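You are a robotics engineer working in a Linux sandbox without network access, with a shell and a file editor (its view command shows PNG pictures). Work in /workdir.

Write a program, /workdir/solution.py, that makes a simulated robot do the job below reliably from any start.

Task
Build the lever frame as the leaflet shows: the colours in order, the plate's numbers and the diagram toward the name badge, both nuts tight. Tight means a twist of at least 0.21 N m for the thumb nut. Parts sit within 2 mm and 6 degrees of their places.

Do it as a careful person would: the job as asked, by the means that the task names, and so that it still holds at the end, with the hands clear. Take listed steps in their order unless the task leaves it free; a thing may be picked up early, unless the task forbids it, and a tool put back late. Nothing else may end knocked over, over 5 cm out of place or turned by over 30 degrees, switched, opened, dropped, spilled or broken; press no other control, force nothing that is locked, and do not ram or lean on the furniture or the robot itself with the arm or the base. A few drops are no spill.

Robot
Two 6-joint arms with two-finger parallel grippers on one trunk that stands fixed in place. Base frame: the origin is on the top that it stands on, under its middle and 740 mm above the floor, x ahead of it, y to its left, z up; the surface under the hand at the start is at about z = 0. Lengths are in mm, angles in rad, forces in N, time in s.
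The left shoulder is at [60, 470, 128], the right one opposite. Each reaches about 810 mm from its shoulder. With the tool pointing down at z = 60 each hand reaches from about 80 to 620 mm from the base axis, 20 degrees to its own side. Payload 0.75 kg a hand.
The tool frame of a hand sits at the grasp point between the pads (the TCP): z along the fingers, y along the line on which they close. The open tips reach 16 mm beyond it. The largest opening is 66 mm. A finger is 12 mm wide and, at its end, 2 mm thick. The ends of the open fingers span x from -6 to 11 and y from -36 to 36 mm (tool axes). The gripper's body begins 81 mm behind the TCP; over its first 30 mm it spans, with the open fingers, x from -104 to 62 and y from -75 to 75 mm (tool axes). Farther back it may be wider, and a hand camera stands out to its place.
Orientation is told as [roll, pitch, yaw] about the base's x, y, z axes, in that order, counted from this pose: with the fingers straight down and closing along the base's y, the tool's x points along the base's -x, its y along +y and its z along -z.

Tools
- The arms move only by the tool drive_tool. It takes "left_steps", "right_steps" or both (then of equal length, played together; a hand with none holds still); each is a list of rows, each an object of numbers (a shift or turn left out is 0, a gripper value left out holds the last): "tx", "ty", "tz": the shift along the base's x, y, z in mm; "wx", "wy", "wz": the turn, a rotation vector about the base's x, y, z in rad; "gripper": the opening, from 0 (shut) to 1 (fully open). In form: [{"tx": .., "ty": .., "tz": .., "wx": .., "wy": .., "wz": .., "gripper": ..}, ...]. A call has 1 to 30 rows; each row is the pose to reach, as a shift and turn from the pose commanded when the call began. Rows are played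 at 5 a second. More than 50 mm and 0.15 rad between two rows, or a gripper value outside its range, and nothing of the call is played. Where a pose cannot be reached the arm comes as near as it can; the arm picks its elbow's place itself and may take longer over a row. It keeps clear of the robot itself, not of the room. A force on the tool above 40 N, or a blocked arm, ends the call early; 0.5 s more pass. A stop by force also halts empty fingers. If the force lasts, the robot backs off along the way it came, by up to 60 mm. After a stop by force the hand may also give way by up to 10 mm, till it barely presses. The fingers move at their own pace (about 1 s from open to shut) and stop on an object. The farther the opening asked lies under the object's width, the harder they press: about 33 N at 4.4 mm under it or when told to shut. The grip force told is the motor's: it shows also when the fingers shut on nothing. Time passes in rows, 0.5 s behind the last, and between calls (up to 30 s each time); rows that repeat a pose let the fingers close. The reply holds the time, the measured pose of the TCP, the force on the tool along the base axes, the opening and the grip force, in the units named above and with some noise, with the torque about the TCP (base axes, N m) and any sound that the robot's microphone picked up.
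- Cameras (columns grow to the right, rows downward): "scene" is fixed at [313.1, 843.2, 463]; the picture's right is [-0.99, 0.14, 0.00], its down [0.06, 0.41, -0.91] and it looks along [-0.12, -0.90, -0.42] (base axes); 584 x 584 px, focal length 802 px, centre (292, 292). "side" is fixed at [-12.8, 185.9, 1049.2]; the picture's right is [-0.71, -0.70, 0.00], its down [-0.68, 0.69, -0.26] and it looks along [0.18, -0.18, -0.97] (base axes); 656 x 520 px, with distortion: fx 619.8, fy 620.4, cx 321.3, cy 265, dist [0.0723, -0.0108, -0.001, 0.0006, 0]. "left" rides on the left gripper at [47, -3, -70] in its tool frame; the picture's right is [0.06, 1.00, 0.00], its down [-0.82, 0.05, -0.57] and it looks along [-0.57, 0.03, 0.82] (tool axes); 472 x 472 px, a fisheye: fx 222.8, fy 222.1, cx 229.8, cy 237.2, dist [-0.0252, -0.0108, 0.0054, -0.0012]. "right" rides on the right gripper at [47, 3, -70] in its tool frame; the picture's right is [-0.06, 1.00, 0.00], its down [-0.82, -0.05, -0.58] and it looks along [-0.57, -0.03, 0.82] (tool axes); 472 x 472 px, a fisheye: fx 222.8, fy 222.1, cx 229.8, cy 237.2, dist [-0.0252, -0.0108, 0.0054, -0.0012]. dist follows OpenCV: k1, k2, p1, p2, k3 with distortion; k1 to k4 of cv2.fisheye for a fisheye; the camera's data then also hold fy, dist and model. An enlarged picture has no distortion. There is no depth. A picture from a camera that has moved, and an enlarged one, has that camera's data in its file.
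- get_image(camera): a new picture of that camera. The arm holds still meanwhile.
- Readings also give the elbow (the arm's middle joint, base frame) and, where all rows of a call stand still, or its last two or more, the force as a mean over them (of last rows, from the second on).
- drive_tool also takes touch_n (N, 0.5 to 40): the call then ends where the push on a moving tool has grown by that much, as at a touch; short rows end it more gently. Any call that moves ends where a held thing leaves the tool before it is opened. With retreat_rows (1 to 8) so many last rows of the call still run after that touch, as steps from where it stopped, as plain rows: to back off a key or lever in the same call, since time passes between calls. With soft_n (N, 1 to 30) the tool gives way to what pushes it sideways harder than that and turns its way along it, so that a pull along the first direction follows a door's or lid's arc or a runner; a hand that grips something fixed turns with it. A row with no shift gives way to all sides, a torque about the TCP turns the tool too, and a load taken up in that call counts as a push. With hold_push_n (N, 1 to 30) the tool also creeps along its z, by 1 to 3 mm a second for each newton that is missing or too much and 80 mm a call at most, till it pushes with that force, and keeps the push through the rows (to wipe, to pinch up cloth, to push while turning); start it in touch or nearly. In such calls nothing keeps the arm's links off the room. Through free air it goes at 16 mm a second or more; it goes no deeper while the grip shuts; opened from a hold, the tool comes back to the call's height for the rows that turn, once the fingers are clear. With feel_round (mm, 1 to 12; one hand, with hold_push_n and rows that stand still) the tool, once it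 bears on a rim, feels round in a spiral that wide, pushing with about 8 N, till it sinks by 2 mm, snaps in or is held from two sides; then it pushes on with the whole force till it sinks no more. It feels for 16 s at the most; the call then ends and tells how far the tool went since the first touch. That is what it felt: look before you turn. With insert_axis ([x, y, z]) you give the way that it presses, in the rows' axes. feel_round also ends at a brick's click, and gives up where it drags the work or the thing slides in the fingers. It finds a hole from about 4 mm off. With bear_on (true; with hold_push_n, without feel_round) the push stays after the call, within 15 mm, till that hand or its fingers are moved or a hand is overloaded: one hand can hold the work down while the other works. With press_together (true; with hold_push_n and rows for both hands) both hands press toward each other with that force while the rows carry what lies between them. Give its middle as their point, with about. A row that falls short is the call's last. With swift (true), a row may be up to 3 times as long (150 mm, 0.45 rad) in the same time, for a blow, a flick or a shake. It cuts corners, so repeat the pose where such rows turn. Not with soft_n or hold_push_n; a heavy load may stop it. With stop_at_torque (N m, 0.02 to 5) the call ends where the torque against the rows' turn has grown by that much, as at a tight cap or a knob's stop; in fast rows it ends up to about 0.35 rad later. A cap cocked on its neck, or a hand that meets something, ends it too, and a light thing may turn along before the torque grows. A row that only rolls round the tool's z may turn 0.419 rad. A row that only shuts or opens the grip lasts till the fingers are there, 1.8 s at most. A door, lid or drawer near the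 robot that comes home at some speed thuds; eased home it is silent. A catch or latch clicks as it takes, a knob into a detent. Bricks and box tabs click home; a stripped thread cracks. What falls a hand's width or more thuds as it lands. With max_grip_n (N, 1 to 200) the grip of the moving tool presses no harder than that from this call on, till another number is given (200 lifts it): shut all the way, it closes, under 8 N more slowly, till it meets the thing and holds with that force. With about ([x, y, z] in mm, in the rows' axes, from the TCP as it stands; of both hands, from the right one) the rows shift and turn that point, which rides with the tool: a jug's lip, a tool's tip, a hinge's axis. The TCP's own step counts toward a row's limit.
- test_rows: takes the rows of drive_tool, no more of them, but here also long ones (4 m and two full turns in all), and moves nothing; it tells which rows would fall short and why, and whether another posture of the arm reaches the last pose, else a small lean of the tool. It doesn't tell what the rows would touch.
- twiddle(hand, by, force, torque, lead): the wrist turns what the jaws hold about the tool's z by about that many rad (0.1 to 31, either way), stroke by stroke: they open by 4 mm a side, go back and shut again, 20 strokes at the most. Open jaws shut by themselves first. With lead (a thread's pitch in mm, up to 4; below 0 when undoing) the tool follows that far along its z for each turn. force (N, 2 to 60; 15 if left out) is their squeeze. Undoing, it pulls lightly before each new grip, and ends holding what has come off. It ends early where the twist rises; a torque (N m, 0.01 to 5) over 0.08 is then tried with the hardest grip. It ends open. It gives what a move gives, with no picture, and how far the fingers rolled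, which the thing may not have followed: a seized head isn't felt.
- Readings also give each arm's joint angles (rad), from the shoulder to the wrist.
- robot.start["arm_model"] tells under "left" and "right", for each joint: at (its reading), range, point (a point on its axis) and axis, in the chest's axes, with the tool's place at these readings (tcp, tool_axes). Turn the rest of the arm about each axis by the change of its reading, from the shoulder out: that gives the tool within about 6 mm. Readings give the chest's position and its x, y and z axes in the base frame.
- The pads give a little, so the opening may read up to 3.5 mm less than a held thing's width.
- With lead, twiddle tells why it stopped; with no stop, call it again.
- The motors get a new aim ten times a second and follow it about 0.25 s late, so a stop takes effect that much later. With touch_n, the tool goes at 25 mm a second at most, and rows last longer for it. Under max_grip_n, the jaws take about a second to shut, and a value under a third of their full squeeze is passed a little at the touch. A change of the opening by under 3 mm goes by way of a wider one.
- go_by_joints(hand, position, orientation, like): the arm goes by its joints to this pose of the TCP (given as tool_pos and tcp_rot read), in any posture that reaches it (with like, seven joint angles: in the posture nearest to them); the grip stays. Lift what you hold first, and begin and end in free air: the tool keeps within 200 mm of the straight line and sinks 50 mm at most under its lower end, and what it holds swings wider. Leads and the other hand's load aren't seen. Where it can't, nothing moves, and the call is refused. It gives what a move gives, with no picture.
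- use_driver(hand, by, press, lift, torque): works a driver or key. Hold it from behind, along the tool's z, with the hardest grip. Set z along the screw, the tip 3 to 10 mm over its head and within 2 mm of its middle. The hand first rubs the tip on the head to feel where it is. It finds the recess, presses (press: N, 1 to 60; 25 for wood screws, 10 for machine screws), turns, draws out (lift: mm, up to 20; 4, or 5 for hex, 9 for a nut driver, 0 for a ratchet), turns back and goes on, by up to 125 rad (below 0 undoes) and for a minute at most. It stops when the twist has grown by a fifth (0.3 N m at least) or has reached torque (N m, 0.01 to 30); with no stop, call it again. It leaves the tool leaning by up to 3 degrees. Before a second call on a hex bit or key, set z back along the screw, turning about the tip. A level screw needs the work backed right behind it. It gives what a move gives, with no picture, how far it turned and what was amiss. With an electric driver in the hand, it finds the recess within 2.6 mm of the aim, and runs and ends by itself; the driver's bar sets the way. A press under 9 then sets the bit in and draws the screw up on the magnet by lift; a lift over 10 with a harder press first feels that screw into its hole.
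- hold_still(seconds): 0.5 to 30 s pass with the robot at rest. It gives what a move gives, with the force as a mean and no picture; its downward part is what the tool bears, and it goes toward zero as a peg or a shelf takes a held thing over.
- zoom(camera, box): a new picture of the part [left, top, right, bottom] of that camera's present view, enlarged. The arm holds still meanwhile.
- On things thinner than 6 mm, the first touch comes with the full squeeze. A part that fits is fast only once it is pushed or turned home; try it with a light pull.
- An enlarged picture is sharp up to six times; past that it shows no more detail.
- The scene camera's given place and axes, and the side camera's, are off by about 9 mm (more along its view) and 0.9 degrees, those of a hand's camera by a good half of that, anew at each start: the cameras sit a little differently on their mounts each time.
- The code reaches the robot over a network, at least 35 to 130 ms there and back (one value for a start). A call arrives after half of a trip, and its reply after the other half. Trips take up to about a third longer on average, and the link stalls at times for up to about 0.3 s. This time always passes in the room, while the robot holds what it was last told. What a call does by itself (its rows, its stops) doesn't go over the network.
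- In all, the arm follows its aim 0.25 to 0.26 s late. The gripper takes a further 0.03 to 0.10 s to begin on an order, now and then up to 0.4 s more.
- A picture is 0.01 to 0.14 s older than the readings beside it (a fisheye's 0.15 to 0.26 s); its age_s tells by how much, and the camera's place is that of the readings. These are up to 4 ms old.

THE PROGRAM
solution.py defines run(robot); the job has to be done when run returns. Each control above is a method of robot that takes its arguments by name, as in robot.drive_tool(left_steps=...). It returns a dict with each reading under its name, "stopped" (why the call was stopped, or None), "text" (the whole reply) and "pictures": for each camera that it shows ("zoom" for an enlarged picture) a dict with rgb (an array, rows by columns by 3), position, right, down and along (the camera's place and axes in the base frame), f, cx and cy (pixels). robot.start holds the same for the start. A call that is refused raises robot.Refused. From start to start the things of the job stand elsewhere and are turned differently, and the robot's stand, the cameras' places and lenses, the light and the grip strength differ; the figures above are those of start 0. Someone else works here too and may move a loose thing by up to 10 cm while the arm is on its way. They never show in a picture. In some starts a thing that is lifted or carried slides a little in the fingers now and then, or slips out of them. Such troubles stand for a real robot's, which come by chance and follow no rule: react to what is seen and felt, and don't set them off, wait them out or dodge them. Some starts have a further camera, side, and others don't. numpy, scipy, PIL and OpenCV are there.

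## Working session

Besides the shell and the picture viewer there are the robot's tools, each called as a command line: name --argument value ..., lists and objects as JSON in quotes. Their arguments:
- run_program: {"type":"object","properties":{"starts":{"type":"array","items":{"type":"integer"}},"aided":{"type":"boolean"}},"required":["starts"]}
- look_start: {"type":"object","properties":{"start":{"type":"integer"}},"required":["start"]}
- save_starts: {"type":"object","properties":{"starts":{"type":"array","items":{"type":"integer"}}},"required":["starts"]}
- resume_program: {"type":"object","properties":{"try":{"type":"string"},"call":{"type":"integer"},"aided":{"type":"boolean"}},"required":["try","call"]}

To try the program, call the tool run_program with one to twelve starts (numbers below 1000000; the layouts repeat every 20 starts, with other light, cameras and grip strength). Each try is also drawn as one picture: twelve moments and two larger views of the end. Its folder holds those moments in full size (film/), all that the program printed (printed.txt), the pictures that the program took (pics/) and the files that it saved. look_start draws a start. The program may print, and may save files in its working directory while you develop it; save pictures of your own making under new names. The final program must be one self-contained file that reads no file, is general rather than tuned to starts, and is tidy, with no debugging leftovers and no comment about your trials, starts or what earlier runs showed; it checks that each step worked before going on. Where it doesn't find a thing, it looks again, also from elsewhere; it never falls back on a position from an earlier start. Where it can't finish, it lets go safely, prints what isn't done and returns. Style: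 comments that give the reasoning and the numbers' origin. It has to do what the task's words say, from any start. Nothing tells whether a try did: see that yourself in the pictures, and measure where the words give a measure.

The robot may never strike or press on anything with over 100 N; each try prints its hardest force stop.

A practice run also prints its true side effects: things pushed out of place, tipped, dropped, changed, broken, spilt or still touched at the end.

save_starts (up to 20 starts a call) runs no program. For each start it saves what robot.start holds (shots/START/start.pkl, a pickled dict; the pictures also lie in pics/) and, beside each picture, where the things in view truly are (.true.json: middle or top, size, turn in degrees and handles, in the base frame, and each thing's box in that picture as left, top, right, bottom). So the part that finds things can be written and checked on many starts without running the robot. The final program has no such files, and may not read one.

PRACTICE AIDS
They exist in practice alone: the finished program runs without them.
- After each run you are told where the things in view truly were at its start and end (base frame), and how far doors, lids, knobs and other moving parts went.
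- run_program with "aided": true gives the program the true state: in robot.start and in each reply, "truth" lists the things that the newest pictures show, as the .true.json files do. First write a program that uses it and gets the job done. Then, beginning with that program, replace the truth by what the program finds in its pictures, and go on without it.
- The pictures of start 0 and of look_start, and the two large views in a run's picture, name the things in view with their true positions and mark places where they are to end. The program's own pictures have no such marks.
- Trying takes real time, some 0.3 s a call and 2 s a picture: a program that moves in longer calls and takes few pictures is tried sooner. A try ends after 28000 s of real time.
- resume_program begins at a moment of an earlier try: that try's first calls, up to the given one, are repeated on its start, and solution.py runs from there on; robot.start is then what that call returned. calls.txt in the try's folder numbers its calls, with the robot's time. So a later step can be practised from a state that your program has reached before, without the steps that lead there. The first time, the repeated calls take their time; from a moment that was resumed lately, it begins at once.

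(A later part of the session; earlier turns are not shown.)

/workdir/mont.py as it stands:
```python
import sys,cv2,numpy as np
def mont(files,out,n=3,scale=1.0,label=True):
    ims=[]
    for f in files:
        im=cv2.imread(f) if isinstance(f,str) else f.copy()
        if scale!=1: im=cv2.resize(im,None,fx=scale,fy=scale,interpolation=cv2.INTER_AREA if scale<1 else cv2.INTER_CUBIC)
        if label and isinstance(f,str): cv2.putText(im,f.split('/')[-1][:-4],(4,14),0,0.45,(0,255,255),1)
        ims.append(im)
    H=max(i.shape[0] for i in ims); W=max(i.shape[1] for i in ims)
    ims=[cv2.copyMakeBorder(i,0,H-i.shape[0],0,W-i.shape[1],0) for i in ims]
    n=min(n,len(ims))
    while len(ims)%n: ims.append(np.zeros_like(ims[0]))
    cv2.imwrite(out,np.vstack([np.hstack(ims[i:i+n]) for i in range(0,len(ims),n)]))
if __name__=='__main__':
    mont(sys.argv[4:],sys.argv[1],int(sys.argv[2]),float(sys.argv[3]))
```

```bash
cd /workdir && cat src/p7_steps.py; cat src/hooks.py src/dev_a.py src/dev_d.py
```

```text
# ----------------------------------------------------------------------------------------------
# The leaflet's steps
# ----------------------------------------------------------------------------------------------

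STAR = np.arange(7) * 6 * np.pi / 7
THREAD_START = 65.0             # a nut slides this far down its stud before the thread takes it
LEDGE = 57.5                    # under its thread the stud is thicker, and a hole can catch there
STROKE = np.pi / 6              # either way; any farther and the fingers meet the end lever
# The wrist's own friction reads as 0.02 to 0.07 N m, and the hardest grip slips at 0.35 to 0.5.
SEATED = 0.135                  # N m: more than a free nut takes
TIGHT = 0.33                    # N m: the 0.21 asked, that friction, and twice the reading's noise


class Job(Handling):
    def dip_in(self, arm, eye, part, seat, corner, mouth, lean, way):
        """Sockets and groove have under 0.5 mm of play and no chamfer, and the arm is good to 1 mm.
        So the part leans, dips its lowest corner in, slides it into the mouth's corner, and stands up.

        way: the corner's places, in mm inward of and above the mouth's corner, and the lean's share."""
        inward, mark = -np.sign(corner), apply(seat, mouth)

        def at(x, y, z, share):
            dipped = pose(np.add(mouth, [x * inward[0], y * inward[1], z]), share * np.radians(lean))
            return self.base.pose @ seat @ dipped @ pose(np.negative(corner)) @ self.hold(arm)

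        self.travel(arm, at(*way[0]))
        if eye is not arm:
            self.travel(eye, self.base.pose @ pose((-60, -85, 225), (0.7, 0, 0)) @ hand_at(0, 0, 0, QUARTER), WIDEST)
            self.sight(arm, mark, eye)
        for _ in range(4):
            arm.move(at(2, 2, 9, 1), pace=10)
            self.sight(arm, mark, eye)
            arm.move(at(2, 2, 3, 1), pace=5)
            arm.settle(at(2, 2, 3, 1), 0.8, apply(part.local, corner), turn=0.015 if eye is arm else 0.008)
            arm.move(*[at(*place) for place in way[1:]], at(-0.5, -0.5, -mouth[2] - 0.5, 0),
                     touching=True, pace=1.5)
            self.sight(arm, mark, eye)
            say('SEAT', part.name, np.round(xyzw(inverse(self.base.pose @ seat) @ part.pose), 1))
            if self.height(part) < SLAB_TOP + 6:            # on the rim it would be 12 mm up
                self.let_go(arm, 9, 50)
                return self.confirm(eye, part, seat, 4)
            arm.move(at(0, 0, 6, 0), touching=True, pace=5)
        raise Trouble(f"the {part.name} does not go in")

    def set_lever(self, lever, x):
        seat, lean = standing(x, ROW_Y, SLAB_TOP), (3, -4.5, 0)
        # The levers wait on the left, but the last socket may lie beyond the left arm's reach.
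        farthest = self.base.pose @ seat @ pose((12, 0, 36), 0.5 * np.radians(lean)) @ HOLDS[LEVER][0]
        arm = self.right if self.left.posture(farthest, 0.06) is None else self.left
        self.fetch(arm, lever)
        aside = 3 if any(other.fitted for other in self.levers[self.levers.index(lever):]) else 12
        way = [(aside, 0, 24, 0.5), (2, 2, -2.5, 1), (-2, -2, -5, 1), (-1.5, -1.5, -9, 0.5)]
        self.dip_in(arm, arm, lever, seat, (-9, -22, 0), (-9.3, -22.3, GRID_TOP - SLAB_TOP), lean, way)

    def set_diagram(self, diagram):
        """The hand that holds the diagram sees it edge-on, so the other one watches from the front.
        It swings in the fingers if its foot drags, so it goes to one wall after the other."""
        self.fetch(self.right, diagram)
        way = [(2, 0, 24, 0.5), (3, 2, -2.5, 1), (3, -2, -4, 1), (2, -0.3, -5, 1), (-2, -0.3, -6, 1),
               (-2, -0.5, -9, 0.9)]
        self.dip_in(self.right, self.left, diagram, standing(0, GROOVE_Y, SLAB_TOP), (80, 6, 0),
                    (80.4, 6.4, GROOVE_TOP - SLAB_TOP), (-6, 3, 0), way)

    def over(self, arm, axis):
        """A function that gives the hand's pose for the held part at a height on this axis of the base."""
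        return lambda z, x=0, y=0: self.base.pose @ axis @ pose((x, y, z)) @ self.hold(arm)

    def push_past(self, arm, axis, height, radii):
        """Lowers the held part past a height at which it can catch, and returns whether it went.

        If it catches, it is stirred in a star, which crosses the middle from all sides."""
        part, at = self.load(arm), self.over(arm, axis)
        for radius in radii:
            star = [at(height - 4, radius * np.cos(a), radius * np.sin(a)) for a in STAR if radius]
            arm.move(*star, at(height - 7.5), touching=True, pace=1.7)
            self.sight(arm)
            say('PAST', height, radius, np.round(xyzw(inverse(self.base.pose @ axis) @ part.pose), 1), round(self.height(part) - height, 1))
            if self.height(part) < height - 2.5:
                return True
        return False

    def slip_on(self, arm, axis, top, mark, lookout):
        """Lines the held part's holes up over what ends at height top, and slips it on.

        lookout: how far above and beside that the part is while the camera takes aim."""
        part, at = self.load(arm), self.over(arm, axis)
        for _ in range(5):
            arm.move(at(top + lookout[0], lookout[1]), pace=10)
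            self.sight(arm, mark)
            arm.move(at(top + 3), pace=5)
            arm.settle(at(top + 3), 0.5, part.local[:3, 3], turn=0.006 if part.shape is PLATE else 0.015)
            say('over', np.round(xyzw(inverse(self.base.pose @ axis) @ part.pose), 1))
            if self.push_past(arm, axis, top, (0, 2.5)):
                return
            arm.move(at(top + 6), touching=True, pace=5)
        raise Trouble(f"the {part.name} does not slip on")

    def pass_ledge(self, arm, axis):
        if not self.push_past(arm, axis, LEDGE, (0, 1.5, 2.5, 3.5)):
            raise Trouble(f"the {self.load(arm).name} catches on a stud")

    def stud(self, side):
        """The hand that works at a stud, and the stud's axes: its camera goes on the outer side."""
        arm = self.right if side > 0 else self.left
        return arm, standing(side * STUD_X, ROW_Y, 0, np.pi * (side > 0))

    def put_on_stud(self, part, side):
        arm, stud = self.stud(side)
        self.fetch(arm, part)
        self.travel(arm, self.over(arm, stud)(STUD_TOP + 32, 12))
        # From 20 mm above and 12 mm aside, the camera sees the stud's top past the part.
        self.slip_on(arm, stud, STUD_TOP, apply(stud, (0, 0, STUD_TOP)), (20, 12))

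    def set_pillar(self, pillar, side):
        arm, stud = self.stud(side)
        self.put_on_stud(pillar, side)
        self.pass_ledge(arm, stud)
        # Any lower and the hand's body would meet the end lever; the pillar slides down the rest.
        arm.move(self.over(arm, stud)(SLAB_TOP + 9), touching=True, pace=4)
        self.let_go(arm, 12, 45)
        self.confirm(arm, pillar, raised(stud, SLAB_TOP), 5)

    def slide_down(self, arm, axis, lowest):
        """A plate that rubs on the levers swings in the fingers and jams, so it goes down in stages,
        and is made level and lined up again before each."""
        plate, at = self.load(arm), self.over(arm, axis)
        for _ in range(10):
            height = self.height(plate)
            if height < lowest + 5:
                return
            arm.settle(at(height - 1), 0.7, plate.local[:3, 3], height=3, turn=0.008, tries=3)
            arm.move(at(max(height - 15, lowest)), touching=True, pace=3)
            self.sight(arm)
            say('SLIDE', np.round(xyzw(inverse(self.base.pose @ axis) @ plate.pose), 1), round(self.height(plate), 1))
        raise Trouble("the plate sticks on the levers")

    def set_plate(self, plate):
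        row = standing(0, ROW_Y, 0)
        handles = row @ pose((0, 1.5, 0))       # the middle of the levers' handles and catches
        if self.threaded(plate):                # a try has failed: take it near its higher end
            side = np.sign(plate.pose[2, 0]) or 1
            arm = self.stud(side)[0]
            self.grasp(arm, plate, hand_at(side * 95, 0, TIPS - 6, np.pi * (side > 0)), 50, WIDEST)
            self.sight(arm)
        else:
            side, arm = 1, self.right
            self.fetch(arm, plate)
            # Beside the levers the plate does not hide the base, and it can be made level again
            # if it has swung in the fingers.
            beside = functools.partial(self.over(arm, handles), HANDLE_TOP + 26, 0, -52)
            self.travel(arm, beside())
            self.sight(arm, (STUD_X, ROW_Y, STUD_TOP))
            arm.move(beside(), self.over(arm, handles)(HANDLE_TOP + 26), pace=10)
        try:
            if self.height(plate) > HANDLE_TOP - 3:
                self.slip_on(arm, handles, HANDLE_TOP, None, (9, 0))
            self.slide_down(arm, handles, STUD_TOP + 12)
            if self.height(plate) > STUD_TOP - 3:
                self.slip_on(arm, row, STUD_TOP, (side * STUD_X, ROW_Y, STUD_TOP), (8, 0))
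            self.pass_ledge(arm, row)
        except Trouble:
            if self.threaded(plate):            # pulled up askew, it would jam and lift the frame
                self.let_go(arm, 12, 0)
                self.forget(plate, fell=True)
            raise
        self.let_go(arm, 12, 95)
        self.confirm(arm, plate, raised(row, PLATE_Z), 3)

    def set_nut(self, nut, side):
        arm, stud = self.stud(side)
        place = inverse(self.base.pose @ stud) @ nut.pose
        if nut.carrier in self.arms or np.linalg.norm(place[:2, 3]) > 5 or place[2, 3] > STUD_TOP - 3:
            self.put_on_stud(nut, side)
            self.let_go(arm, 11, 0)
            z = THREAD_START
        else:                                   # its thread may have taken, so it is not pulled off
            z = np.clip(place[2, 3], NUT_Z, THREAD_START)
            self.park(self.other(arm))
            above = self.base.pose @ stud @ raised(HOLDS[NUT][0], z + 25)
            self.travel(arm, self.in_the_clear(arm, above, 39), 39)
            arm.move(above, pace=10)
        self.tighten(arm, nut, stud, z + self.confirm(arm, nut, raised(stud, z), 4))

    def tighten(self, arm, nut, stud, z):
        """Runs the nut down with a light grip, which slips when it is home, and then tightens it.

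        With a pitch of 1.25 mm it takes some 40 strokes; after every ten the hand takes aim anew."""
        def at(turn, height):
            return self.base.pose @ stud @ standing(0, 0, height, turn) @ hand_at(PAD_X - 0.5, 0, TIPS)

        def run_down(tips):
            """Up to ten light strokes; whether the twist rose beyond the wrist's own friction."""
            aim = tips
            for _ in range(10):
                arm.twist(at(-STROKE, aim), grip=0, squeeze=12)
                say('   s', arm.torque, arm.gap, np.round(xyzw(inverse(at(-STROKE, tips)) @ arm.pose), 1))
                if arm.gap < 24:
                    raise Trouble("the nut is not between the fingers")
                if arm.torque > SEATED:
                    return True
                aim += 0.4 * difference(at(-STROKE, tips), arm.pose)[2]     # the hand creeps
                arm.twist(at(STROKE, aim), grip=39)
            return False

        def pull_tight(tips):
            """One stroke with the hardest grip, in steps that add 0.07 N m once the nut is seated."""
            for turn in np.arange(STROKE, -STROKE, -0.05):
                before = arm.torque
                arm.twist(at(turn, tips), grip=0 if turn == STROKE else None)
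                say('   t', round(np.degrees(turn)), arm.torque, arm.gap, np.round(xyzw(inverse(at(turn, tips)) @ arm.pose), 1))
                if (before + arm.torque) / 2 > TIGHT:
                    return True
            return False

        home = False
        for _ in range(16):
            tips = max(z, NUT_Z + 4)
            arm.move(at(STROKE, tips), pace=5, grip=39)
            arm.settle(at(STROKE, tips), 0.7)
            felt = (pull_tight if home else run_down)(tips)
            arm.grip(39)
            if home and felt:
                arm.move(raised(at(0, tips), 25), pace=10)
                return self.confirm(arm, nut, raised(stud, NUT_Z), 3)
            arm.twist(at(0, tips))
            sunk = -self.confirm(arm, nut, raised(stud, z), 4)
            z -= sunk
            say('nut z', round(z, 1))
            # The light grip may slip over the nut's corners unfelt, so its height counts as well:
            # ten strokes take a free nut down by 1.6 mm.
            home = not home and (felt or z < NUT_Z + 1.2 or sunk < 0.7)
        raise Trouble("the nut does not get tight")

    def take_stock(self):
        if self.base not in self.known:
            self.survey()
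        self.known = [self.base]                # on a second try, one part may have passed for another
        self.find(self.levers)
        self.find([self.diagram, self.plate] + self.pillars + self.nuts)

    def steps(self):
        """What the leaflet shows, in its order: each step's name, its method, the part and its place."""
        steps = [(f"the {lever.name}", self.set_lever, lever, x) for lever, x in zip(self.levers, SOCKET_X)]
        sides = (("left", -1), ("right", 1))
        for parts in (self.pillars, self.nuts):
            parts.sort(key=lambda part: -part.pose[1, 3])
        steps += [(f"the {name} pillar", self.set_pillar, p, side) for p, (name, side) in zip(self.pillars, sides)]
        steps += [("the plate", self.set_plate, self.plate)]
        steps += [(f"the {name} nut", self.set_nut, n, side) for n, (name, side) in zip(self.nuts, sides)]
        return steps + [("the diagram", self.set_diagram, self.diagram)]

    def attempt(self, action, *arguments):
        """Returns the trouble that an action has run into, if any."""
        try:
            action(*arguments)
        except (Trouble, self.robot.Refused, ValueError) as trouble:
            print("Setback:", trouble)
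            say('TROUBLE', trouble, report(self, *arguments[:1]))
            return trouble
        return None

    def manage(self, tries, action, *arguments):
        return any(self.attempt(action, *arguments) is None for _ in range(tries))

    def build(self, steps):
        """Works at the first step that is not done; after a mishap that may be an earlier one."""
        setbacks, troubled = collections.Counter(), None
        while (to_do := [step for step in steps if not step[2].fitted]) and setbacks[troubled] < 8:
            name, method, part, *place = to_do[0]
            if troubled:
                part, trouble = troubled, self.attempt(self.recover, troubled)
            else:
                trouble = self.attempt(method, part, *place)
                part.fitted = trouble is None
                if part.fitted:
                    print("Fitted:", name)
            troubled = trouble and part
            if trouble:                         # a part is only called lost after many looks
                setbacks[part] += 3 if isinstance(trouble, Lost) else 1

    def withdraw(self):
        """Leaves both hands empty and clear of the work."""
        def empty(arm):
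            self.free_fingers(arm)
            if self.load(arm):
                self.set_down(arm, None)

        for action, arm in itertools.product((empty, self.park), self.arms):
            self.manage(2, action, arm)


def run(robot):
    job = Job(robot)
    stocked = job.manage(3, job.take_stock)
    steps = job.steps()
    if stocked:
        job.build(steps)
    job.withdraw()
    undone = [name for name, _, part, *_ in steps if not part.fitted]
    print("Not done: " + ", ".join(undone) if undone else "The lever frame is built.")
# ---- development hooks ----
import pickle, base64, zlib, time, os, traceback
np.set_printoptions(precision=2, suppress=True, linewidth=170)
LOG = dict(fits=[], moves=[], looks=[], truth=[], notes=[], replies=[], pics=[])
T0, CAP = [time.time()], [3600]
class Spy:
    def __init__(s, robot, n=0):
        s.r, s.n, s.start, s.Refused, s.t, s.truth = robot, n, robot.start, robot.Refused, 0, {}
        s.see(robot.start)
    def see(s, out):
        s.t = out.get('time', s.t)
        tr = out.get('truth')
        if tr:
            LOG['truth'].append((s.n, tr))
    def __getattr__(s, name):
        if name.startswith('__'): raise AttributeError(name)
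        def call(**k):
            if time.time() - T0[0] > CAP[0]: raise RuntimeError('real-time cap')
            out = getattr(s.r, name)(**k); s.n += 1; s.see(out)
            for c, p in (out.get('pictures') or {}).items(): p['call'] = s.n; p['cam'] = c; LOG['pics'].append(s.n)
            if name not in ('zoom', 'get_image'):
                LOG['replies'].append((s.n, name, {a: b for a, b in k.items() if 'steps' not in a}, {a: b for a, b in out.items() if a not in ('pictures', 'truth', 'arm_model')}))
            return out
        return call
SPY = [None]
def shape_name(shape):
    return next((k for k, v in globals().items() if v is shape), None) or shape
def light(v):
    return ({k: x for k, x in v.lens.items() if k != 'rgb'}, v.camera, v.blockers)
_fit = fit
def fit(views, shape, guess, spread, blockers=NOTHING, pivot=(0, 0, 0), starts=4):
    f = _fit(views, shape, guess, spread, blockers, pivot, starts)
    name = shape_name(shape)
    LOG['fits'].append(dict(views=[light(v) for v in views], shape=name if isinstance(name, str) else dict(name.__dict__), guess=guess, spread=spread, blockers=blockers, pivot=pivot, starts=starts,
                            pose=f.pose, support=f.support, count=f.count, weakest=f.weakest, information=f.information, n=SPY[0].n))
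    return f
_move = Arm.move
def move(self, *a, **k):
    before = self.joints
    try: return _move(self, *a, **k)
    finally: LOG['moves'].append(dict(n=SPY[0].n, side=self.side, before=before, goal=self.goal, joints=self.joints, aim=self.solve(self.aim, self.joints), heading=self.heading, sag=self.sag, k=k,
                                      off=difference(self.pose, self.forward(self.goal + self.offsets)[0]), tool=self.pose))
Arm.move = move
_look = Arm.look
def look(self, points=None):
    v = _look(self, points)
    LOG['looks'].append(dict(n=SPY[0].n, side=self.side, view=light(v), joints=self.joints, gap=self.gap, tool=self.pose, mount=self.mount, offsets=self.offsets))
    return v
Arm.look = look
def freeze(o):
    if isinstance(o, Spy): return ('@spy',)
    if isinstance(o, Shape): return ('@shape', shape_name(o))
    if isinstance(o, dict): return {k: freeze(v) for k, v in o.items()}
    if isinstance(o, list): return [freeze(v) for v in o]
    if isinstance(o, tuple): return ('@tuple', [freeze(v) for v in o])
    if type(o).__name__ in ('Arm', 'Job', 'Part', 'Fit'): return ('@obj', type(o).__name__, id(o), freeze(o.__dict__))
    if isinstance(o, np.ndarray) and o.dtype == np.uint8: return np.zeros_like(o)
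    return o
def thaw(o, seen):
    if isinstance(o, tuple) and o and isinstance(o[0], str) and o[0][:1] == '@':
        if o[0] == '@spy': return SPY[0]
        if o[0] == '@tuple': return tuple(thaw(o[1], seen))
        if o[0] == '@shape': return globals()[o[1]]
        if o[2] not in seen:
            seen[o[2]] = x = object.__new__(globals()[o[1]]); x.__dict__.update(thaw(o[3], seen))
        return seen[o[2]]
    if isinstance(o, dict): return {k: thaw(v, seen) for k, v in o.items()}
    if isinstance(o, list): return [thaw(v, seen) for v in o]
    return o
def checkpoint(job, name):
    SPY[0].hold_still(seconds=0.5)
    pickle.dump((SPY[0].n, freeze(job)), open(f'ck_{name}.pkl', 'wb')); say('checkpoint', name)
def restore():
    SPY[0].n, state = pickle.loads(zlib.decompress(base64.b64decode(CKPT)))
    job = thaw(state, {}); JOB.append(job)
    for p in job.levers + job.pillars + job.nuts + [job.base, job.plate, job.diagram]: p.__dict__.setdefault('fell', False); p.__dict__.setdefault('width', 0); p.__dict__.setdefault('fitted', p.carrier is job.base)
    job.parts = job.levers + job.pillars + job.nuts + [job.plate, job.diagram]
    for a in job.arms: a.__dict__.setdefault('bias', np.zeros(3))
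    return job
def say(*a):
    with open('say.txt', 'a') as f: print(f'[{SPY[0].n} {SPY[0].t:.0f}s]', ' '.join(str(x) for x in a).replace('np.float64', '').replace('  ', ' ').replace('  ', ' '), file=f)
def xyzw(m): return np.r_[m[:3, 3], np.degrees(turn_of(m))]
JOB = []
_init = Bench.__init__
def init(self, robot): JOB.append(self); _init(self, robot)
Bench.__init__ = init
_run = globals().get('run')
def run(robot):
    SPY[0] = Spy(robot); t = T0[0] = time.time()
    try: experiment(SPY[0])
    except Exception:
        traceback.print_exc(limit=-3, file=__import__('sys').stdout)
        if JOB: pickle.dump((SPY[0].n, freeze(JOB[-1])), open('ck_fail.pkl', 'wb'))
    finally:
        pickle.dump(LOG, open('log.pkl', 'wb')); print('calls', SPY[0].n, 'time', SPY[0].t, 'real', round(time.time() - t))

def truth_now(word):
    seen = {}
    for n, tr in LOG['truth'][-3:]:
        for t in tr:
            if word in t['name']: seen[(t['name'], *np.round(t['centre'], -1))] = t
    return [(t['centre'], t['yaw'], t['tilt']) for t in seen.values()]
def report(job, part=None):
    if not isinstance(part, Part): return ''
    checkpoint(job, 'trouble%d' % SPY[0].n)
    return 'thought', np.round(xyzw(part.pose)), 'true', truth_now(part.name.split()[0]), 'base', truth_now('base')
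def logged(method):
    def step(self, part, *a):
        say('STEP', method.__name__, part.name)
        method(self, part, *a)
    step.__name__ = method.__name__
    return step
for _n in ('set_lever', 'set_pillar', 'set_plate', 'set_nut', 'set_diagram'): setattr(Job, _n, logged(getattr(Job, _n)))
def experiment(robot):
    _run(robot)
# drop harness: opens the fingers at a random moment after a grip
SALT = 3
ODDS = {LEVER: 0.3, PILLAR: 0.2, NUT: 0.45, PLATE: 0.9, DIAGRAM: 0.7}
CAP[0] = 3000
RNG, DUE, DONE = [None], {}, set()
_grasp = Handling.grasp
def grasp(self, arm, part, *a):
    DUE.pop(arm.side, None)
    _grasp(self, arm, part, *a)
    if id(part) not in DONE and RNG[0].random() < ODDS[part.shape]:
        DUE[arm.side] = (part, SPY[0].t + RNG[0].uniform(0.5, 7))
Handling.grasp = grasp
_play = Arm.play
def play(self, aims, grip=None, squeeze=200):
    part, due = DUE.get(self.side, (None, 0))
    if part is not None and part.carrier is self and grip is None:
        k = max(0, int((due - SPY[0].t) / 0.2) - 1)
        if k < len(aims):
            path = [self.aim]
            for aim in aims: path += line(path[-1], aim, 48, 0.14)
            path = path[1:]
            k = min(k, 24, len(path) - 1)
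            path = path[:k + 5]
            rows = [self.row(aim) for aim in path]
            rows[k]['gripper'] = min((self.gap + 7) / WIDEST, 1)
            self.note(self.robot.drive_tool(**{self.side + '_steps': rows}))
            self.aim = path[-1]
            self.goal = self.joints
            DONE.add(id(part)); del DUE[self.side]
            say('DROP', part.name, np.round(xyzw(path[k] @ part.local)))
            JOB[-1].forget(part, fell=True)
            raise Trouble('fake slip')
    _play(self, aims, grip, squeeze)
Arm.play = play
def tighten(self, arm, nut, stud, z):
    arm.move(raised(arm.pose, 25), pace=10)
Job.tighten = tighten
def experiment(robot):
    RNG[0] = np.random.default_rng(int(abs(robot.start['left_tool_pos'][0] * 1000 + robot.start['right_tool_pos'][1] * 77)) + SALT)
    job = Job(robot)
    job.manage(3, job.take_stock)
    steps, skip = job.steps(), False
    for k, step in enumerate(steps):
        part = step[2]
        if skip and part.shape in (PLATE, NUT): continue
        t = robot.t
        if k == 6 and not skip and RNG[0].random() < 0.35:
            lever = job.levers[RNG[0].integers(5)]; DONE.add(id(lever)); say('FAKE knock', lever.name); job.forget(lever, fell=True)
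        job.build([s for s in steps[:k] if s[2].shape is LEVER and not skip] + [step])
        if not part.fitted or id(part) in DONE: print('recovered' if part.fitted else 'FAILED', step[0], 'dropped' if id(part) in DONE else '', round(robot.t - t), 's, call', robot.n)
        if not part.fitted:
            job.withdraw()
            skip = skip or part.shape in (LEVER, PILLAR, PLATE)
            if part.shape is LEVER and k > 2: break
    job.withdraw()
_print = print
def print(*a, **k):
    if a[0] not in ('Setback:', 'Fitted:'): _print(*a, **k)
```

```bash
cd /workdir && cat dev.py | head -80; cat ov.sh lg.sh ff.py tr.py; ls runs 2>/dev/null | tail -5; ls -d */ | tail -20
```

```text
import sys,pickle,json,time,glob,os
import numpy as np, cv2
for f in sorted(glob.glob('/workdir/src/p[0-9]*.py')): exec(open(f).read())
from mont import mont
np.set_printoptions(precision=2,suppress=True,linewidth=170)
def xyzw(m): return np.r_[m[:3,3],np.degrees(turn_of(m))]
def overlay(view,items,scale=1,im=None):
    if im is None: im=cv2.resize(view.lens['rgb'][:,:,::-1],None,fx=scale,fy=scale,interpolation=cv2.INTER_CUBIC)
    for shape,place,bl in items:
        o=Outline(view,shape,place,bl)
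        if not len(o.pixels): continue
        d=view.edge_offsets(o.pixels,o.normals,2)
        for u,n,e,w in zip(o.pixels,o.normals,d,o.weights):
            if w<0.05: continue
            p=(u+0.5)*scale-0.5; t=np.array([-n[1],n[0]])*1.2*scale**.5
            cv2.line(im,tuple(np.round((p-t)*16).astype(int)),tuple(np.round((p+t)*16).astype(int)),(0,255,0) if abs(e)<0.7 else (0,0,255),1,cv2.LINE_AA,4)
    return im
def truth(s):
    th={}
    for c in ['scene','side','left','right']:
        p=f'/workdir/shots/{s%20}/pics/000_{c}.true.json'
        if os.path.exists(p):
            for t in json.load(open(p))['things']: th[t['name']]=t
    return th
class Run:
    def __init__(s,name):
        s.dir=glob.glob(f'/workdir/runs/{name}')[0]; s.log=pickle.load(open(s.dir+'/log.pkl','rb')); s.__dict__.update(s.log); s.start=int(s.dir.split('start')[-1])
        files=sorted(glob.glob(s.dir+'/pics/*.png'),key=lambda f:int(os.path.basename(f).split('_')[0]))
        calls=s.log.get('pics') or [int(l.split()[0]) for l in open(s.dir+'/calls.txt') if l.split()[-1] in('zoom','get_image')]
        s.file=dict(zip(calls[::-1],files[::-1]))
    def rgb(s,lens): return cv2.imread(s.file[lens['call']])[:,:,::-1].copy()
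    def view(s,v): return View(dict(v[0],rgb=s.rgb(v[0])),v[1],v[2])
    def shape(s,f):
        if isinstance(f['shape'],str): return globals()[f['shape']]
        x=Shape(1); x.__dict__.update(f['shape']); return x
    def show(s,n,scale=1):
        "all fits made on the picture of call n"
        im=None
        for f in s.fits:
            for v in f['views']:
                if v[0]['call']==n: im=overlay(s.view(v),[(s.shape(f),f['pose'],f['blockers'])],scale,im)
        if im is None: im=cv2.resize(cv2.imread(s.file[n]),None,fx=scale,fy=scale)
        cv2.putText(im,str(n),(4,16),0,0.55,(0,255,255),2); return im
    def true(s,n=None):
        "newest truth of each thing up to call n"
        out={}
        for k,tr in s.truth:
            if n is not None and k>n: break
            for t in tr: out[t['name']]=t
        return out
def mkarm(fr):
    a=object.__new__(Arm); a.__dict__.update(fr[3]); return a

def say(*a): print(*a)
def thaw(o, seen):
    if isinstance(o, tuple) and o and isinstance(o[0], str) and o[0][:1] == '@':
        if o[0] == '@spy': return None
        if o[0] == '@tuple': return tuple(thaw(o[1], seen))
        if o[0] == '@shape': return globals()[o[1]]
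        if o[2] not in seen:
            seen[o[2]] = x = object.__new__(globals()[o[1]]); x.__dict__.update(thaw(o[3], seen))
        return seen[o[2]]
    if isinstance(o, dict): return {k: thaw(v, seen) for k, v in o.items()}
    if isinstance(o, list): return [thaw(v, seen) for v in o]
    return o
def loadjob(run,name='fail'): return thaw(pickle.load(open(glob.glob(f'/workdir/runs/{run}')[0]+f'/ck_{name}.pkl','rb'))[1],{})
#!/bin/bash
# ov.sh RUN [from to]: drops and troubles
awk -v a=${2:-0} -v b=${3:-99999} '/^\[[0-9]+ /{n=substr($1,2)+0; if(n>=a&&n<=b) print}' runs/$1/say.txt | grep "DROP\|TROUBLE\|FAKE\|FOUND" | sed "s/(the readings are from after the stop)//; s/; the commanded pose is now the measured one//; s/array//; s/, 'base', .*//; s/\.0//g; s/\.,/,/g; s/'//g; s/the force on the tool passed its limit at//" | cut -c1-${W:-175}
#!/bin/bash
# lg.sh RUN from to : log lines between these calls
f=runs/$1/say.txt; [ -f $f ] || f=runs/$1/printed.txt
awk -v a=$2 -v b=$3 '/^\[[0-9]+ /{n=substr($1,2)+0; if(n>=a&&n<=b) print}' $f | sed 's/(the readings are from after the stop)//; s/; the commanded pose is now the measured one//; s/array//' | cut -c1-${W:-200}
"""ff.py RUN side from to: every drive of one hand, with force"""
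from dev import *
r=Run(sys.argv[1]); s=sys.argv[2]; a,b=int(sys.argv[3]),int(sys.argv[4]); mv={m['n']:m for m in r.moves if m['side']==s}
for n,name,k,o in r.replies:
    if a<=n<=b and name=='drive_tool' and (n in mv or k or o['stopped']):
        m=mv.get(n); print(n,np.round(o[s+'_tool_pos']),np.degrees(o[s+'_tcp_rot']).round(),o[s+'_finger_gap'],'F',np.round(o[s+'_ft_force']),f"true {m['tool'][:3,3].round()} off {m['off'][:3].round(1)}" if m else '',(o['stopped'] or '')[:30])
"""tr.py RUN word [from to]: how a thing truly moved"""
from dev import *
r=Run(sys.argv[1]); last={}
a,b=(int(sys.argv[3]),int(sys.argv[4])) if len(sys.argv)>3 else (0,1e9); seen=[]
for n,tr in r.truth:
    if a<=n<=b:
        now=[t for t in tr if sys.argv[2] in t['name']]
        for t in now:
            k=(*t['centre'],t['tilt'])
            if not any(np.abs(np.subtract(k,o)).max()<2.5 for o in seen[-4:]): print(n,t['name'],t['centre'],t['yaw'],t['tilt']); seen.append(k)
034_start31
034_start32
034_start33
034_start34
034_start35
pics/
runs/
shots/
src/
src_old1/
src_old2/
src_old3/
src_old4/
src_old5/
src_old6/
src_old7/
src_old8/
start0/
v/
```

```bash
cd /workdir && cat src/p2_vision.py
```

```text
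# ----------------------------------------------------------------------------------------------
# Seeing: a shape is laid over a picture and moved till its edges lie on the picture's edges
# ----------------------------------------------------------------------------------------------

DIRECTIONS = 8          # edges are sorted by their direction, in steps of 22.5 degrees
FAINTEST_EDGE = 5.0     # grey levels per pixel; the cameras' grain stays under it once smoothed


def bent(lens, angle):
    """OpenCV's fisheye model: how far from the middle, in focal lengths, a ray at this angle shows."""
    return angle * np.polyval([*lens["dist"][::-1], 1], angle ** 2)


def lens_pixels(lens, points):
    """Column and row of points given in camera axes."""
    centre = np.array([lens["cx"], lens["cy"]])
    if lens.get("model") != "fisheye":
        return points[..., :2] / np.maximum(points[..., 2:], 1e-3) * lens["f"] + centre
    out = np.hypot(points[..., :1], points[..., 1:2])
    scale = bent(lens, np.arctan2(out, points[..., 2:])) / np.maximum(out, 1e-9)
    return points[..., :2] * scale * [lens["f"], lens["fy"]] + centre


class View:
    """One picture, the camera's pose, and the solids (the fingers) that are in its way."""

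    def __init__(self, picture, camera, blockers=NOTHING):
        self.lens, self.camera, self.blockers = picture, camera, blockers
        self.image = cv2.GaussianBlur(picture["rgb"].astype(np.float32), (0, 0), 0.7)
        self.size = np.array(self.image.shape[1::-1])

    def shades(self):
        """The logarithms of each pixel's red, green and blue, as a share of the colour of the
        picture's lighter part, which is mostly table."""
        light = self.image.sum(2)
        low, high = np.percentile(light, (70, 92))
        return np.log(self.image / np.median(self.image[(light >= low) & (light <= high)], 0) + 0.06)

    def pixels(self, points):
        return lens_pixels(self.lens, apply(inverse(self.camera), points))

    def shows(self, points, pixels):
        inside = ((pixels > 4) & (pixels < self.size - 5)).all(-1)
        if self.lens.get("model") == "fisheye":
            inside &= np.linalg.norm(pixels - self.size / 2, axis=-1) < self.size[0] / 2 - 10
        return inside & ((points - self.camera[:3, 3]) @ self.camera[:3, 2] > 5)

    def colours(self, pixels):
        where = pixels.astype(np.float32).reshape(-1, *pixels.shape[-2:])
        found = cv2.remap(self.image, where, None, cv2.INTER_CUBIC, borderMode=cv2.BORDER_REPLICATE)
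        return found.reshape(*pixels.shape[:-1], 3)

    def covered(self, solids, height):
        """The pixels of a whole view that are outside the lens, or on solids that stand over height."""
        ticks = np.arange(2, self.size[0], 4)
        out = np.stack(np.meshgrid(ticks - self.lens["cx"], ticks - self.lens["cy"]), 2).reshape(-1, 2)
        radius, angles = np.linalg.norm(out, axis=1), np.linspace(0, 1.5, 50)
        angle = np.interp(radius / self.lens["f"], bent(self.lens, angles), angles)
        rays = np.c_[unit(out) * np.sin(angle)[:, None], np.cos(angle)] @ self.camera[:3, :3].T
        eye = self.camera[:3, 3]
        ends = eye + rays * (height - eye[2]) / np.minimum(rays[:, 2:], -0.3)
        covered = np.any([hidden(eye, ends, solid[None]) for solid in solids], 0)
        covered |= radius > self.size[0] / 2 - 10
        return covered.reshape(len(ticks), -1).repeat(4, 0).repeat(4, 1)

    def distances(self):
        """For each direction, how far each pixel lies from the nearest edge that runs that way."""
        gx = cv2.Sobel(self.image, cv2.CV_32F, 1, 0)
        gy = cv2.Sobel(self.image, cv2.CV_32F, 0, 1)
        channel = (gx ** 2 + gy ** 2).argmax(2)[..., None]
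        gx, gy = (np.take_along_axis(g, channel, 2)[..., 0] for g in (gx, gy))
        edges = cv2.Canny(gx.astype(np.int16), gy.astype(np.int16), 5 * FAINTEST_EDGE,
                          8 * FAINTEST_EDGE, L2gradient=True) > 0
        angle, step = np.arctan2(gy, gx), np.pi / DIRECTIONS
        masks = [edges & (np.abs(wrap(angle - i * step, np.pi)) < 0.9 * step) for i in range(DIRECTIONS)]
        return np.array([cv2.distanceTransform(np.uint8(~mask), cv2.DIST_L2, 3) for mask in masks])

    def edge_distance(self, pixels, normals):
        sort = np.round(np.arctan2(normals[:, 1], normals[:, 0]) / np.pi * DIRECTIONS).astype(int)
        at = np.clip(pixels + 0.5, 0, self.size - 1).astype(int)
        return self.distances[sort % DIRECTIONS, at[..., 1], at[..., 0]]

    def edge_offsets(self, pixels, normals, reach):
        """For each pixel, the signed way along its normal to the likeliest edge (NaN: none)."""
        way = np.arange(-reach - 1, reach + 1.01, 0.5)
        line = pixels[:, None] + way[:, None] * normals[:, None]
        side = 1.5 * normals[:, None, ::-1] * [1, -1]
        profile = (self.colours(line - side) + self.colours(line) + self.colours(line + side)) / 3
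        slope = np.linalg.norm(profile[:, 2:] - profile[:, :-2], axis=2)
        before, here, after, way = slope[:, :-2], slope[:, 1:-1], slope[:, 2:], way[2:-2]
        peak = (here >= before) & (here > after) & (here > FAINTEST_EDGE)
        worth = np.where(peak, np.sqrt(here) * np.exp(-(way / reach) ** 2), 0)
        best = np.arange(len(pixels)), worth.argmax(1)
        bend = np.minimum(before[best] - 2 * here[best] + after[best], -1e-6)
        offsets = way[best[1]] + 0.25 * (before[best] - after[best]) / bend
        return np.where(worth[best] > 0, offsets, np.nan)


class Outline:
    """The visible edge samples of a shape in one view, and how they move with the shape."""

    def __init__(self, view, shape, place, blockers, pivot=(0, 0, 0), chosen=None):
        points, tangents = shape.samples(apply(inverse(place), view.camera[:3, 3]))
        if chosen is None:
            chosen = np.flatnonzero(np.isfinite(points[:, 0]))
            world = apply(place, points[chosen])
            shown = view.shows(world, view.pixels(world))
            solids = np.concatenate([shape.solids_at(place), blockers, view.blockers])
            chosen = chosen[shown][~hidden(view.camera[:3, 3], world[shown], solids)]
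        self.chosen = chosen = chosen[np.isfinite(points[chosen, 0])]
        points, tangents = points[chosen], tangents[chosen]
        nudged = points + 0.1 * np.vstack([np.zeros(3), np.eye(3)])[:, None]
        pixels = view.pixels(apply(place, nudged))
        self.pixels = pixels[0]
        shift = np.moveaxis(pixels[1:] - pixels[0], 0, 2) / 0.1        # pixels per mm, n x 2 x 3
        self.motion = np.concatenate([shift, np.cross((points - pivot)[:, None], shift)], 2)
        along = np.einsum("nij,nj->ni", shift, tangents)
        length = np.maximum(np.linalg.norm(along, axis=1), 1e-9)
        self.normals = along[:, ::-1] * [1, -1] / length[:, None]
        # An edge seen end-on piles its samples on a few pixels; they count for that much less.
        self.weights = np.minimum(length / np.linalg.norm(shift, axis=(1, 2)) * 1.41, 1) ** 2

    def misfit(self, view, steps, cap, most=120):
        """Mean distance from the picture's edges (0 to 1) after each of these steps."""
        some = slice(None, None, len(self.pixels) // most + 1)
        pixels = self.pixels[some] + np.einsum("nij,kj->kni", self.motion[some], steps, optimize=True)
        far = np.minimum(view.edge_distance(pixels, self.normals[some]), cap) / cap
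        return far @ self.weights[some] / self.weights[some].sum()


class Fit:
    def __init__(self, place, shown=0.0, count=0.0, weakest=0.0, information=None):
        self.pose = place
        self.shown = shown              # how many samples of the outline are in sight
        self.count = count              # how many of them lie on edges of the picture
        self.support = count / max(shown, 1)
        self.score = 2 * count - shown  # hits less misses
        self.weakest = weakest          # that share, among the edges that run the worst way
        self.information = information  # inverse covariance of shift and turn, in the part's axes


def stepped(place, step, pivot):
    """place, shifted along its own axes and turned about its own point pivot."""
    return place @ pose(np.add(pivot, step[:3]), step[3:]) @ pose(np.negative(pivot))


def refine(views, shape, guess, spread, blockers, pivot, step, reaches):
    """Gauss-Newton on the edges' offsets, looking less and less far for each sample's edge."""
    chosen = [None] * len(views)
    for k, reach in enumerate(reaches):
        place = stepped(guess, step, pivot)
        outlines = [Outline(view, shape, place, blockers, pivot, None if k % 3 == 0 else seen)
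                    for view, seen in zip(views, chosen)]
        chosen = [outline.chosen for outline in outlines]
        used = [(v, o) for v, o in zip(views, outlines) if len(o.pixels)]
        if sum(o.weights.sum() for o in outlines) < 8:
            return Fit(guess), step
        offsets = np.concatenate([v.edge_offsets(o.pixels, o.normals, reach) for v, o in used])
        rates = np.vstack([np.einsum("ni,nij->nj", o.normals, o.motion) for _, o in used])
        shares = np.concatenate([o.weights for _, o in used])
        found = np.isfinite(offsets)
        offsets = np.where(found, offsets, 0)
        # Neighbouring samples err alike, so all of them together count as 40, each good to 0.4 px.
        trust = min(1, 40 / shares.sum()) / max(0.4, reach / 5) ** 2
        change = np.zeros(6)
        for _ in range(4):
            left = offsets - rates @ change
            weights = trust * shares * found / (1 + (left / (0.25 * reach)) ** 2)
            information = rates.T * weights @ rates
            change = np.linalg.solve(information + np.diag(spread ** -2),
                                     rates.T @ (weights * offsets) - step / spread ** 2)
        step = step + change
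    hits = shares * found * np.exp(-((offsets - rates @ change) / 1.2) ** 2)
    normals = np.vstack([o.normals for _, o in used])
    weakest = eigvalsh(normals.T * hits @ normals, normals.T * shares @ normals + 1e-6 * np.eye(2))[0]
    return Fit(stepped(guess, step, pivot), shares.sum(), hits.sum(), weakest, information), step


def fit(views, shape, guess, spread, blockers=NOTHING, pivot=(0, 0, 0), starts=4):
    """The shape's pose near guess. spread: how far off guess may be (mm and rad, its own axes)."""
    spread = np.array(spread, float)
    outlines = [(v, Outline(v, shape, guess, blockers, pivot)) for v in views]
    outlines = [(v, o) for v, o in outlines if o.weights.sum() >= 4]
    if not outlines:
        return Fit(guess)
    motion = np.concatenate([o.motion for _, o in outlines])
    apart = np.einsum("nij,nik->jk", motion, motion) / len(motion)    # mean square pixels a step

    def misfit(steps, cap):
        unlikely = 0.004 * ((steps / spread) ** 2).sum(1)
        return np.mean([o.misfit(v, steps, cap) for v, o in outlines], 0) + unlikely

    # Parallel edges make for many false fits: try poses at random, and follow the best few.
    chance = np.random.default_rng(0)
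    steps = np.vstack([np.zeros(6), chance.normal(size=(1500, 6)) * spread * 1.2])
    cap = np.clip(np.sqrt(np.diag(apart) @ spread ** 2) / 2, 3, 8)
    for scale in (0.35, 0.15):
        best = steps[np.argsort(misfit(steps, cap))[:30]]
        steps = np.vstack([best, np.repeat(best, 25, 0) + chance.normal(size=(750, 6)) * spread * scale])
        cap = max(3, cap * 0.7)
    steps, fits = steps[np.argsort(misfit(steps, cap))[:300]], []
    while len(steps) and len(fits) < starts:
        found, step = refine(views, shape, guess, spread, blockers, pivot, steps[0],
                             (5, 4, 3, 2.5, 2, 2))
        fits.append((found.support - 0.002 * ((step / spread) ** 2).sum(), found))
        for tried in (steps[0], step):
            steps = steps[np.einsum("kj,jl,kl->k", steps - tried, apart, steps - tried) > 2.0 ** 2]
    return max(fits, key=lambda pair: pair[0])[1]


def apart(a, b, shape, by=4):
    """Whether a shape at these two poses is more than one sighting of the same thing."""
    if shape in ROUND_SHAPES:                   # their yaw makes no difference
        a, b = (apply(m, [(0, 0, 0), (0, 0, shape.hull[:, 2].max())]) for m in (a, b))
        return np.abs(a.mean(0) - b.mean(0)).max() > by or abs(unit(a[1] - a[0]) @ unit(b[1] - b[0])) < 0.95
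    step = difference(a, b)
    return np.linalg.norm(step[:3]) > by or np.linalg.norm(step[3:]) > by / 27


@functools.cache
def aspects(shape):
    """200 directions spread all round a shape, and 64 samples of the edges that show from each."""
    k = np.arange(200) + 0.5
    z, turn = 1 - k / 100, k * np.pi * (3 - np.sqrt(5))
    directions = np.c_[np.sqrt(1 - z * z) * np.cos(turn), np.sqrt(1 - z * z) * np.sin(turn), z]
    samples = []
    for eye in shape.middle + 260 * directions:
        edges = np.array(shape.samples(eye))
        points, tangents = edges = edges[:, np.isfinite(edges[0, :, 0])]
        length = np.linalg.norm(np.cross(tangents, unit(points - eye)), axis=1)
        along = np.cumsum(length ** 2 * ~hidden(eye, points, shape.solids))
        samples.append(edges[:, np.searchsorted(along, (np.arange(64) + 0.5) / 64 * along[-1])])
    return directions, np.array(samples)


class Search:
    """Tries very many poses of a shape in a whole view, by looking each sample's misfit up in maps:
    one for each direction of an edge, and one of how unlike the shape's own the colour is."""

    RIM = 80        # pixels added round the maps, so that no shifted sample falls off them

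    def __init__(self, view, shape, blockers, unlike=None):
        self.view, self.shape = view, shape
        self.core = shape.core[np.linspace(0, len(shape.core) - 1, 24).astype(int)]
        colour = np.zeros(view.size) if unlike is None else np.clip(unlike - 0.6, 0, 1)
        maps = np.concatenate([np.minimum(view.distances / 4, 1), [colour]])
        # Where tall things are in the way, a sample counts as it would among chance edges.
        maps[:, view.covered(np.concatenate([blockers, view.blockers]), 40)] = 0.6
        rim = (self.RIM, self.RIM)
        self.maps = np.pad(np.uint8(100 * maps), ((0, 0), rim, rim), constant_values=60)

    def cells(self, pixels):
        """Where in the first map these pixels are."""
        return np.int32(pixels.clip(0, self.view.size - 1) + self.RIM + 0.5) @ self.maps.strides[:0:-1]

    def misfits(self, places, ticks=None):
        """For each pose, shifted by each of ticks along x and along y, the misfit (0 to 200)."""
        directions, samples = aspects(self.shape)
        turns, origins = places[:, :3, :3], places[:, None, :3, 3]
        eyes = (self.view.camera[:3, 3] - origins) @ turns - self.shape.middle
        turns = turns.swapaxes(1, 2)
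        edges = samples[(eyes[:, 0] @ directions.T).argmax(1)] @ turns[:, None]
        points = np.concatenate([edges[:, 0], self.core @ turns], 1) + origins
        pixels = self.view.pixels(points)
        along = self.view.pixels(points[:, :64] + edges[:, 1]) - pixels[:, :64]
        sort = np.full(points.shape[:2], DIRECTIONS)
        sort[:, :64] = np.round(np.arctan2(along[..., 0], -along[..., 1]) / np.pi * DIRECTIONS) % DIRECTIONS
        cells = sort * self.maps.strides[0] + self.cells(pixels)
        if ticks is not None:
            shifts = [np.multiply.outer(self.view.pixels(points + way) - pixels, ticks) for way in np.eye(3)[:2]]
            x, y = (self.maps.strides[:0:-1] @ np.int32(shift.clip(-self.RIM / 2, self.RIM / 2).round())
                    for shift in shifts)
            cells = (cells[..., None] + x)[..., None] + y[:, :, None]
        found = self.maps.take(cells)
        return found[:, :64].sum(1, np.uint16) / 64 + found[:, 64:].sum(1, np.uint16) / len(self.core)

    def anywhere(self, rests, yaws, middle, half):
        """Poses in a square of the table, the likeliest first.

        rests: the shape's poses on the spot (how it lies, how high) before it is turned by one of yaws."""
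        tile = 50.0                             # over this width a shape's look hardly changes
        ticks = np.arange(-tile / 2, tile / 2, 2.5)
        room = np.stack(np.meshgrid(ticks, ticks, (15, 50, 100)), -1)
        count = int(np.ceil(2 * half / tile))
        lies = np.array([standing(0, 0, 0, yaw) @ rest for rest in rests for yaw in yaws
                         if self.shape not in ROUND_SHAPES or abs(rest[2, 2]) < 0.99 or yaw < yaws[0] + 0.4])
        found = []
        for index in np.ndindex(count, count):
            spot = np.r_[middle + (np.array(index) - (count - 1) / 2) * tile, 0]
            if self.maps[-1].take(self.cells(self.view.pixels(spot + room))).min() > 30:
                continue                        # nothing of its colour shows here
            for places in np.array_split(pose(spot) @ lies, len(lies) // 20 + 1):
                misfits = self.misfits(places, ticks).reshape(len(places), -1)
                places[:, :2, 3] += ticks[np.transpose(np.divmod(misfits.argmin(1), len(ticks)))]
                found += zip(misfits.min(1), places)
        return [place for _, place in sorted(found, key=lambda pair: pair[0])]

    def any_way(self, place):
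        """The least misfit near this pose, however the shape leans, and the pose that has it."""
        chance, places, middle = np.random.default_rng(0), place[None], self.shape.middle
        spread = np.r_[4, 4, 4, np.minimum(9 / self.shape.reach, 0.3)]
        for scale in (1, 0.7, 0.5, 0.3, 0.2):
            steps = chance.normal(size=(600, 6)) * spread * scale
            nudges = np.tile(np.eye(4), (600, 1, 1))
            nudges[:, :3, :3] = Rotation.from_rotvec(steps[:, 3:]).as_matrix()
            nudges[:, :3, 3] = steps[:, :3] + middle - nudges[:, :3, :3] @ middle
            places = np.concatenate([places, np.resize(places, nudges.shape) @ nudges])
            misfits = self.misfits(places)
            places = places[np.argsort(misfits)[:12]]
        return misfits.min(), places[0]


def distinct(places, shape, most, possible=None):
    """The first few of these poses that differ from each other and are possible."""
    kept = []
    for place in places[:2000]:
        if len(kept) < most and all(apart(place, other, shape, 8) for other in kept):
            if possible is None or possible(place):
                kept.append(place)
    return kept
```

```bash
cd /workdir && grep -l "left the tool\|leaves the\|slipped\|left the" runs/0[12]*/say.txt runs/030*/say.txt 2>/dev/null | wc -l; grep -h "TROUBLE" runs/02[0-9]*/say.txt runs/030*/say.txt | grep -v fake | sed 's/\[[0-9]* [0-9]*s\] //' | cut -c1-90 | sed 's/[0-9.-]\+//g' | sort | uniq -c | sort -rn | head -20
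```

```text
6
      5 TROUBLE the left hand finds no free way ('thought', array([, , , , , ]
      2 TROUBLE the right hand's load has turned or slipped ('thought', array([ , , , 
      2 TROUBLE the right arm: stopped in row  (right hand): the held thing left the tool; the co
      2 TROUBLE the pillar is not where it was ('thought', array([, , , , , ]), 't
      2 TROUBLE the nut is not where it was ('thought', array([ , , , , , ]), 
      2 TROUBLE the left arm: stopped in row  (right hand): the held thing left the tool; the com
      2 TROUBLE the left arm: stopped in row  (left hand): the held thing left the tool; the com
      2 TROUBLE the left arm: it fell short 
      1 TROUBLE the plate catches on a stud ('thought', array([, , , , , ]), '
      1 TROUBLE the pillar is not where it was ('thought', array([, , , , , ]), 
      1 TROUBLE the left hand's load has turned or slipped ('thought', array([, , , 
      1 TROUBLE the left arm: stopped in row  (left hand): the held thing left the tool; the comm
      1 TROUBLE the left arm: it fell short ('thought', array([, , , , , ]), 'tr
      1 TROUBLE not found: plate ('thought', array([, , , , , ]), 'true', [([
      1 TROUBLE not found: pillar ('thought', array([, , , , , ]), 'true', [([grep: runs/02[0-9]*/say.txt: No such file or directory
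```

```bash
cd /workdir && ./ov.sh 034_start31 300 400; python3 ff.py 034_start31 right 326 346; W=170 ./lg.sh 034_start31 320 346
```

```text
[302 414s] DROP pillar [270. -87. 87. 2. -1. -51.]
[303 415s] TROUBLE fake slip (thought, ([286, -64, 105, 0, 0, -29.]), true, [([279, 167, 35], 132, 0), ([209, -216, 55], -88, 0), ([245, -122, 8], -91, 90)]
[326 446s] FOUND pillar [ 261.6 -123.3 10.7 123.6 -10.1 -123.8]
[346 470s] TROUBLE the right arm: stopped in row 2 (right hand):  40 N  (thought, ([ 261, -124, 9, 124, -10, -123.]), true, [([279, 167, 35], 132, 0), ([245, -122, 8], -91, 90
[370 500s] TROUBLE the right arm: stopped in row 2 (right hand):  45 N  (thought, ([ 261, -124, 9, 124, -10, -123.]), true, [([279, 168, 35], 132, 0), ([245, -122, 8], -91, 90
[393 530s] TROUBLE the right arm: stopped in row 2 (right hand):  40 N  (thought, ([ 261, -124, 9, 124, -10, -123.]), true, [([279, 168, 35], 132, 0), ([245, -122, 8], -91, 90
327 [ 294. -305.  223.] [-1. -1. -4.] 65.7 F [2. 2. 1.] true [ 290. -309.  225.] off [ 0.5  1.3 -0.1] 
328 [ 294. -306.  223.] [-1. -1. -4.] 65.7 F [2. 1. 1.]  
337 [ 227. -118.   47.] [ -6. -44.   3.] 39.8 F [ 0. -3.  1.] true [ 231. -126.   48.] off [-4.  -5.1 -0.9] 
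339 [ 228. -116.   26.] [ -6. -45.   2.] 39.0 F [-2. -2.  7.] true [ 232. -124.   28.] off [-2.1 -2.   2.9] 
340 [ 228. -116.   26.] [ -6. -45.   1.] 38.7 F [-5. -8. 11.] true [ 232. -124.   28.] off [-2.  -1.9  2.8] 
341 [ 228. -115.   26.] [ -6. -45.   1.] 37.2 F [ -9. -16.  18.] true [ 232. -123.   28.] off [-2.1 -1.2  2.6] 
342 [ 228. -114.   26.] [ -6. -45.   0.] 36.9 F [-10. -18.  22.] true [ 232. -122.   28.] off [-2.2 -0.9  2.7] 
343 [ 228. -115.   26.] [ -6. -46.   1.] 37.2 F [-13. -12.  29.] true [ 232. -123.   27.] off [-1.9 -1.1  2.4] 
344 [ 228. -114.   26.] [ -6. -46.   1.] 36.4 F [-15. -22.  30.] true [ 232. -122.   27.] off [-1.6 -0.5  2.5] 
345 [ 228. -115.   26.] [ -6. -46.   1.] 38.8 F [-4. -3.  5.] true [ 232. -123.   28.] off [0. 0. 0.] stopped in row 2 (right hand):
[320 435s]  way 15 1
[322 437s]  way 15 1
[324 440s]  way 15 1
[326 446s]   examine 0.85 212 [ 262. -123. 11. 124. -10. -124.] 90
[326 446s]   examine 0.85 209 [ 262. -123. 11. -7. -90. 5.] 90
[326 446s]   examine 0.85 210 [ 262. -123. 11. 124. -10. -124.] 90
[326 446s]   examine 0.85 211 [ 262. -123. 11. -7. -90. 5.] 90
[326 446s] FOUND pillar [ 261.6 -123.3 10.7 123.6 -10.1 -123.8]
[326 446s]  way 15 1
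[327 450s]  way 15 1
[329 453s]  base 0.83 364 [ 0.1 0.1 -0.8 0. 0.1 -0.1]
[330 453s] STANDS yellow lever 0.82 96
[331 453s] STANDS red lever 0.77 101
[332 453s] STANDS blue lever 0.72 83
[333 453s] STANDS black lever 0.82 87
[334 453s] STANDS brown lever 0.8 98
[335 453s] STANDS white lever 0.82 99
[335 453s] STEP set_pillar pillar
[335 453s]  way 15 1
[336 458s]  way 15 1
[338 461s] check pillar 0.71 [1.7 0.3 0.3 0.1 0.7 0. ]
[346 470s] checkpoint trouble345
[346 470s] TROUBLE the right arm: stopped in row 2 (right hand): the force on the tool passed its limit at 40 N  ('thought', ([ 261., -124., 9., 124., -10., -123.]), 'tru
```

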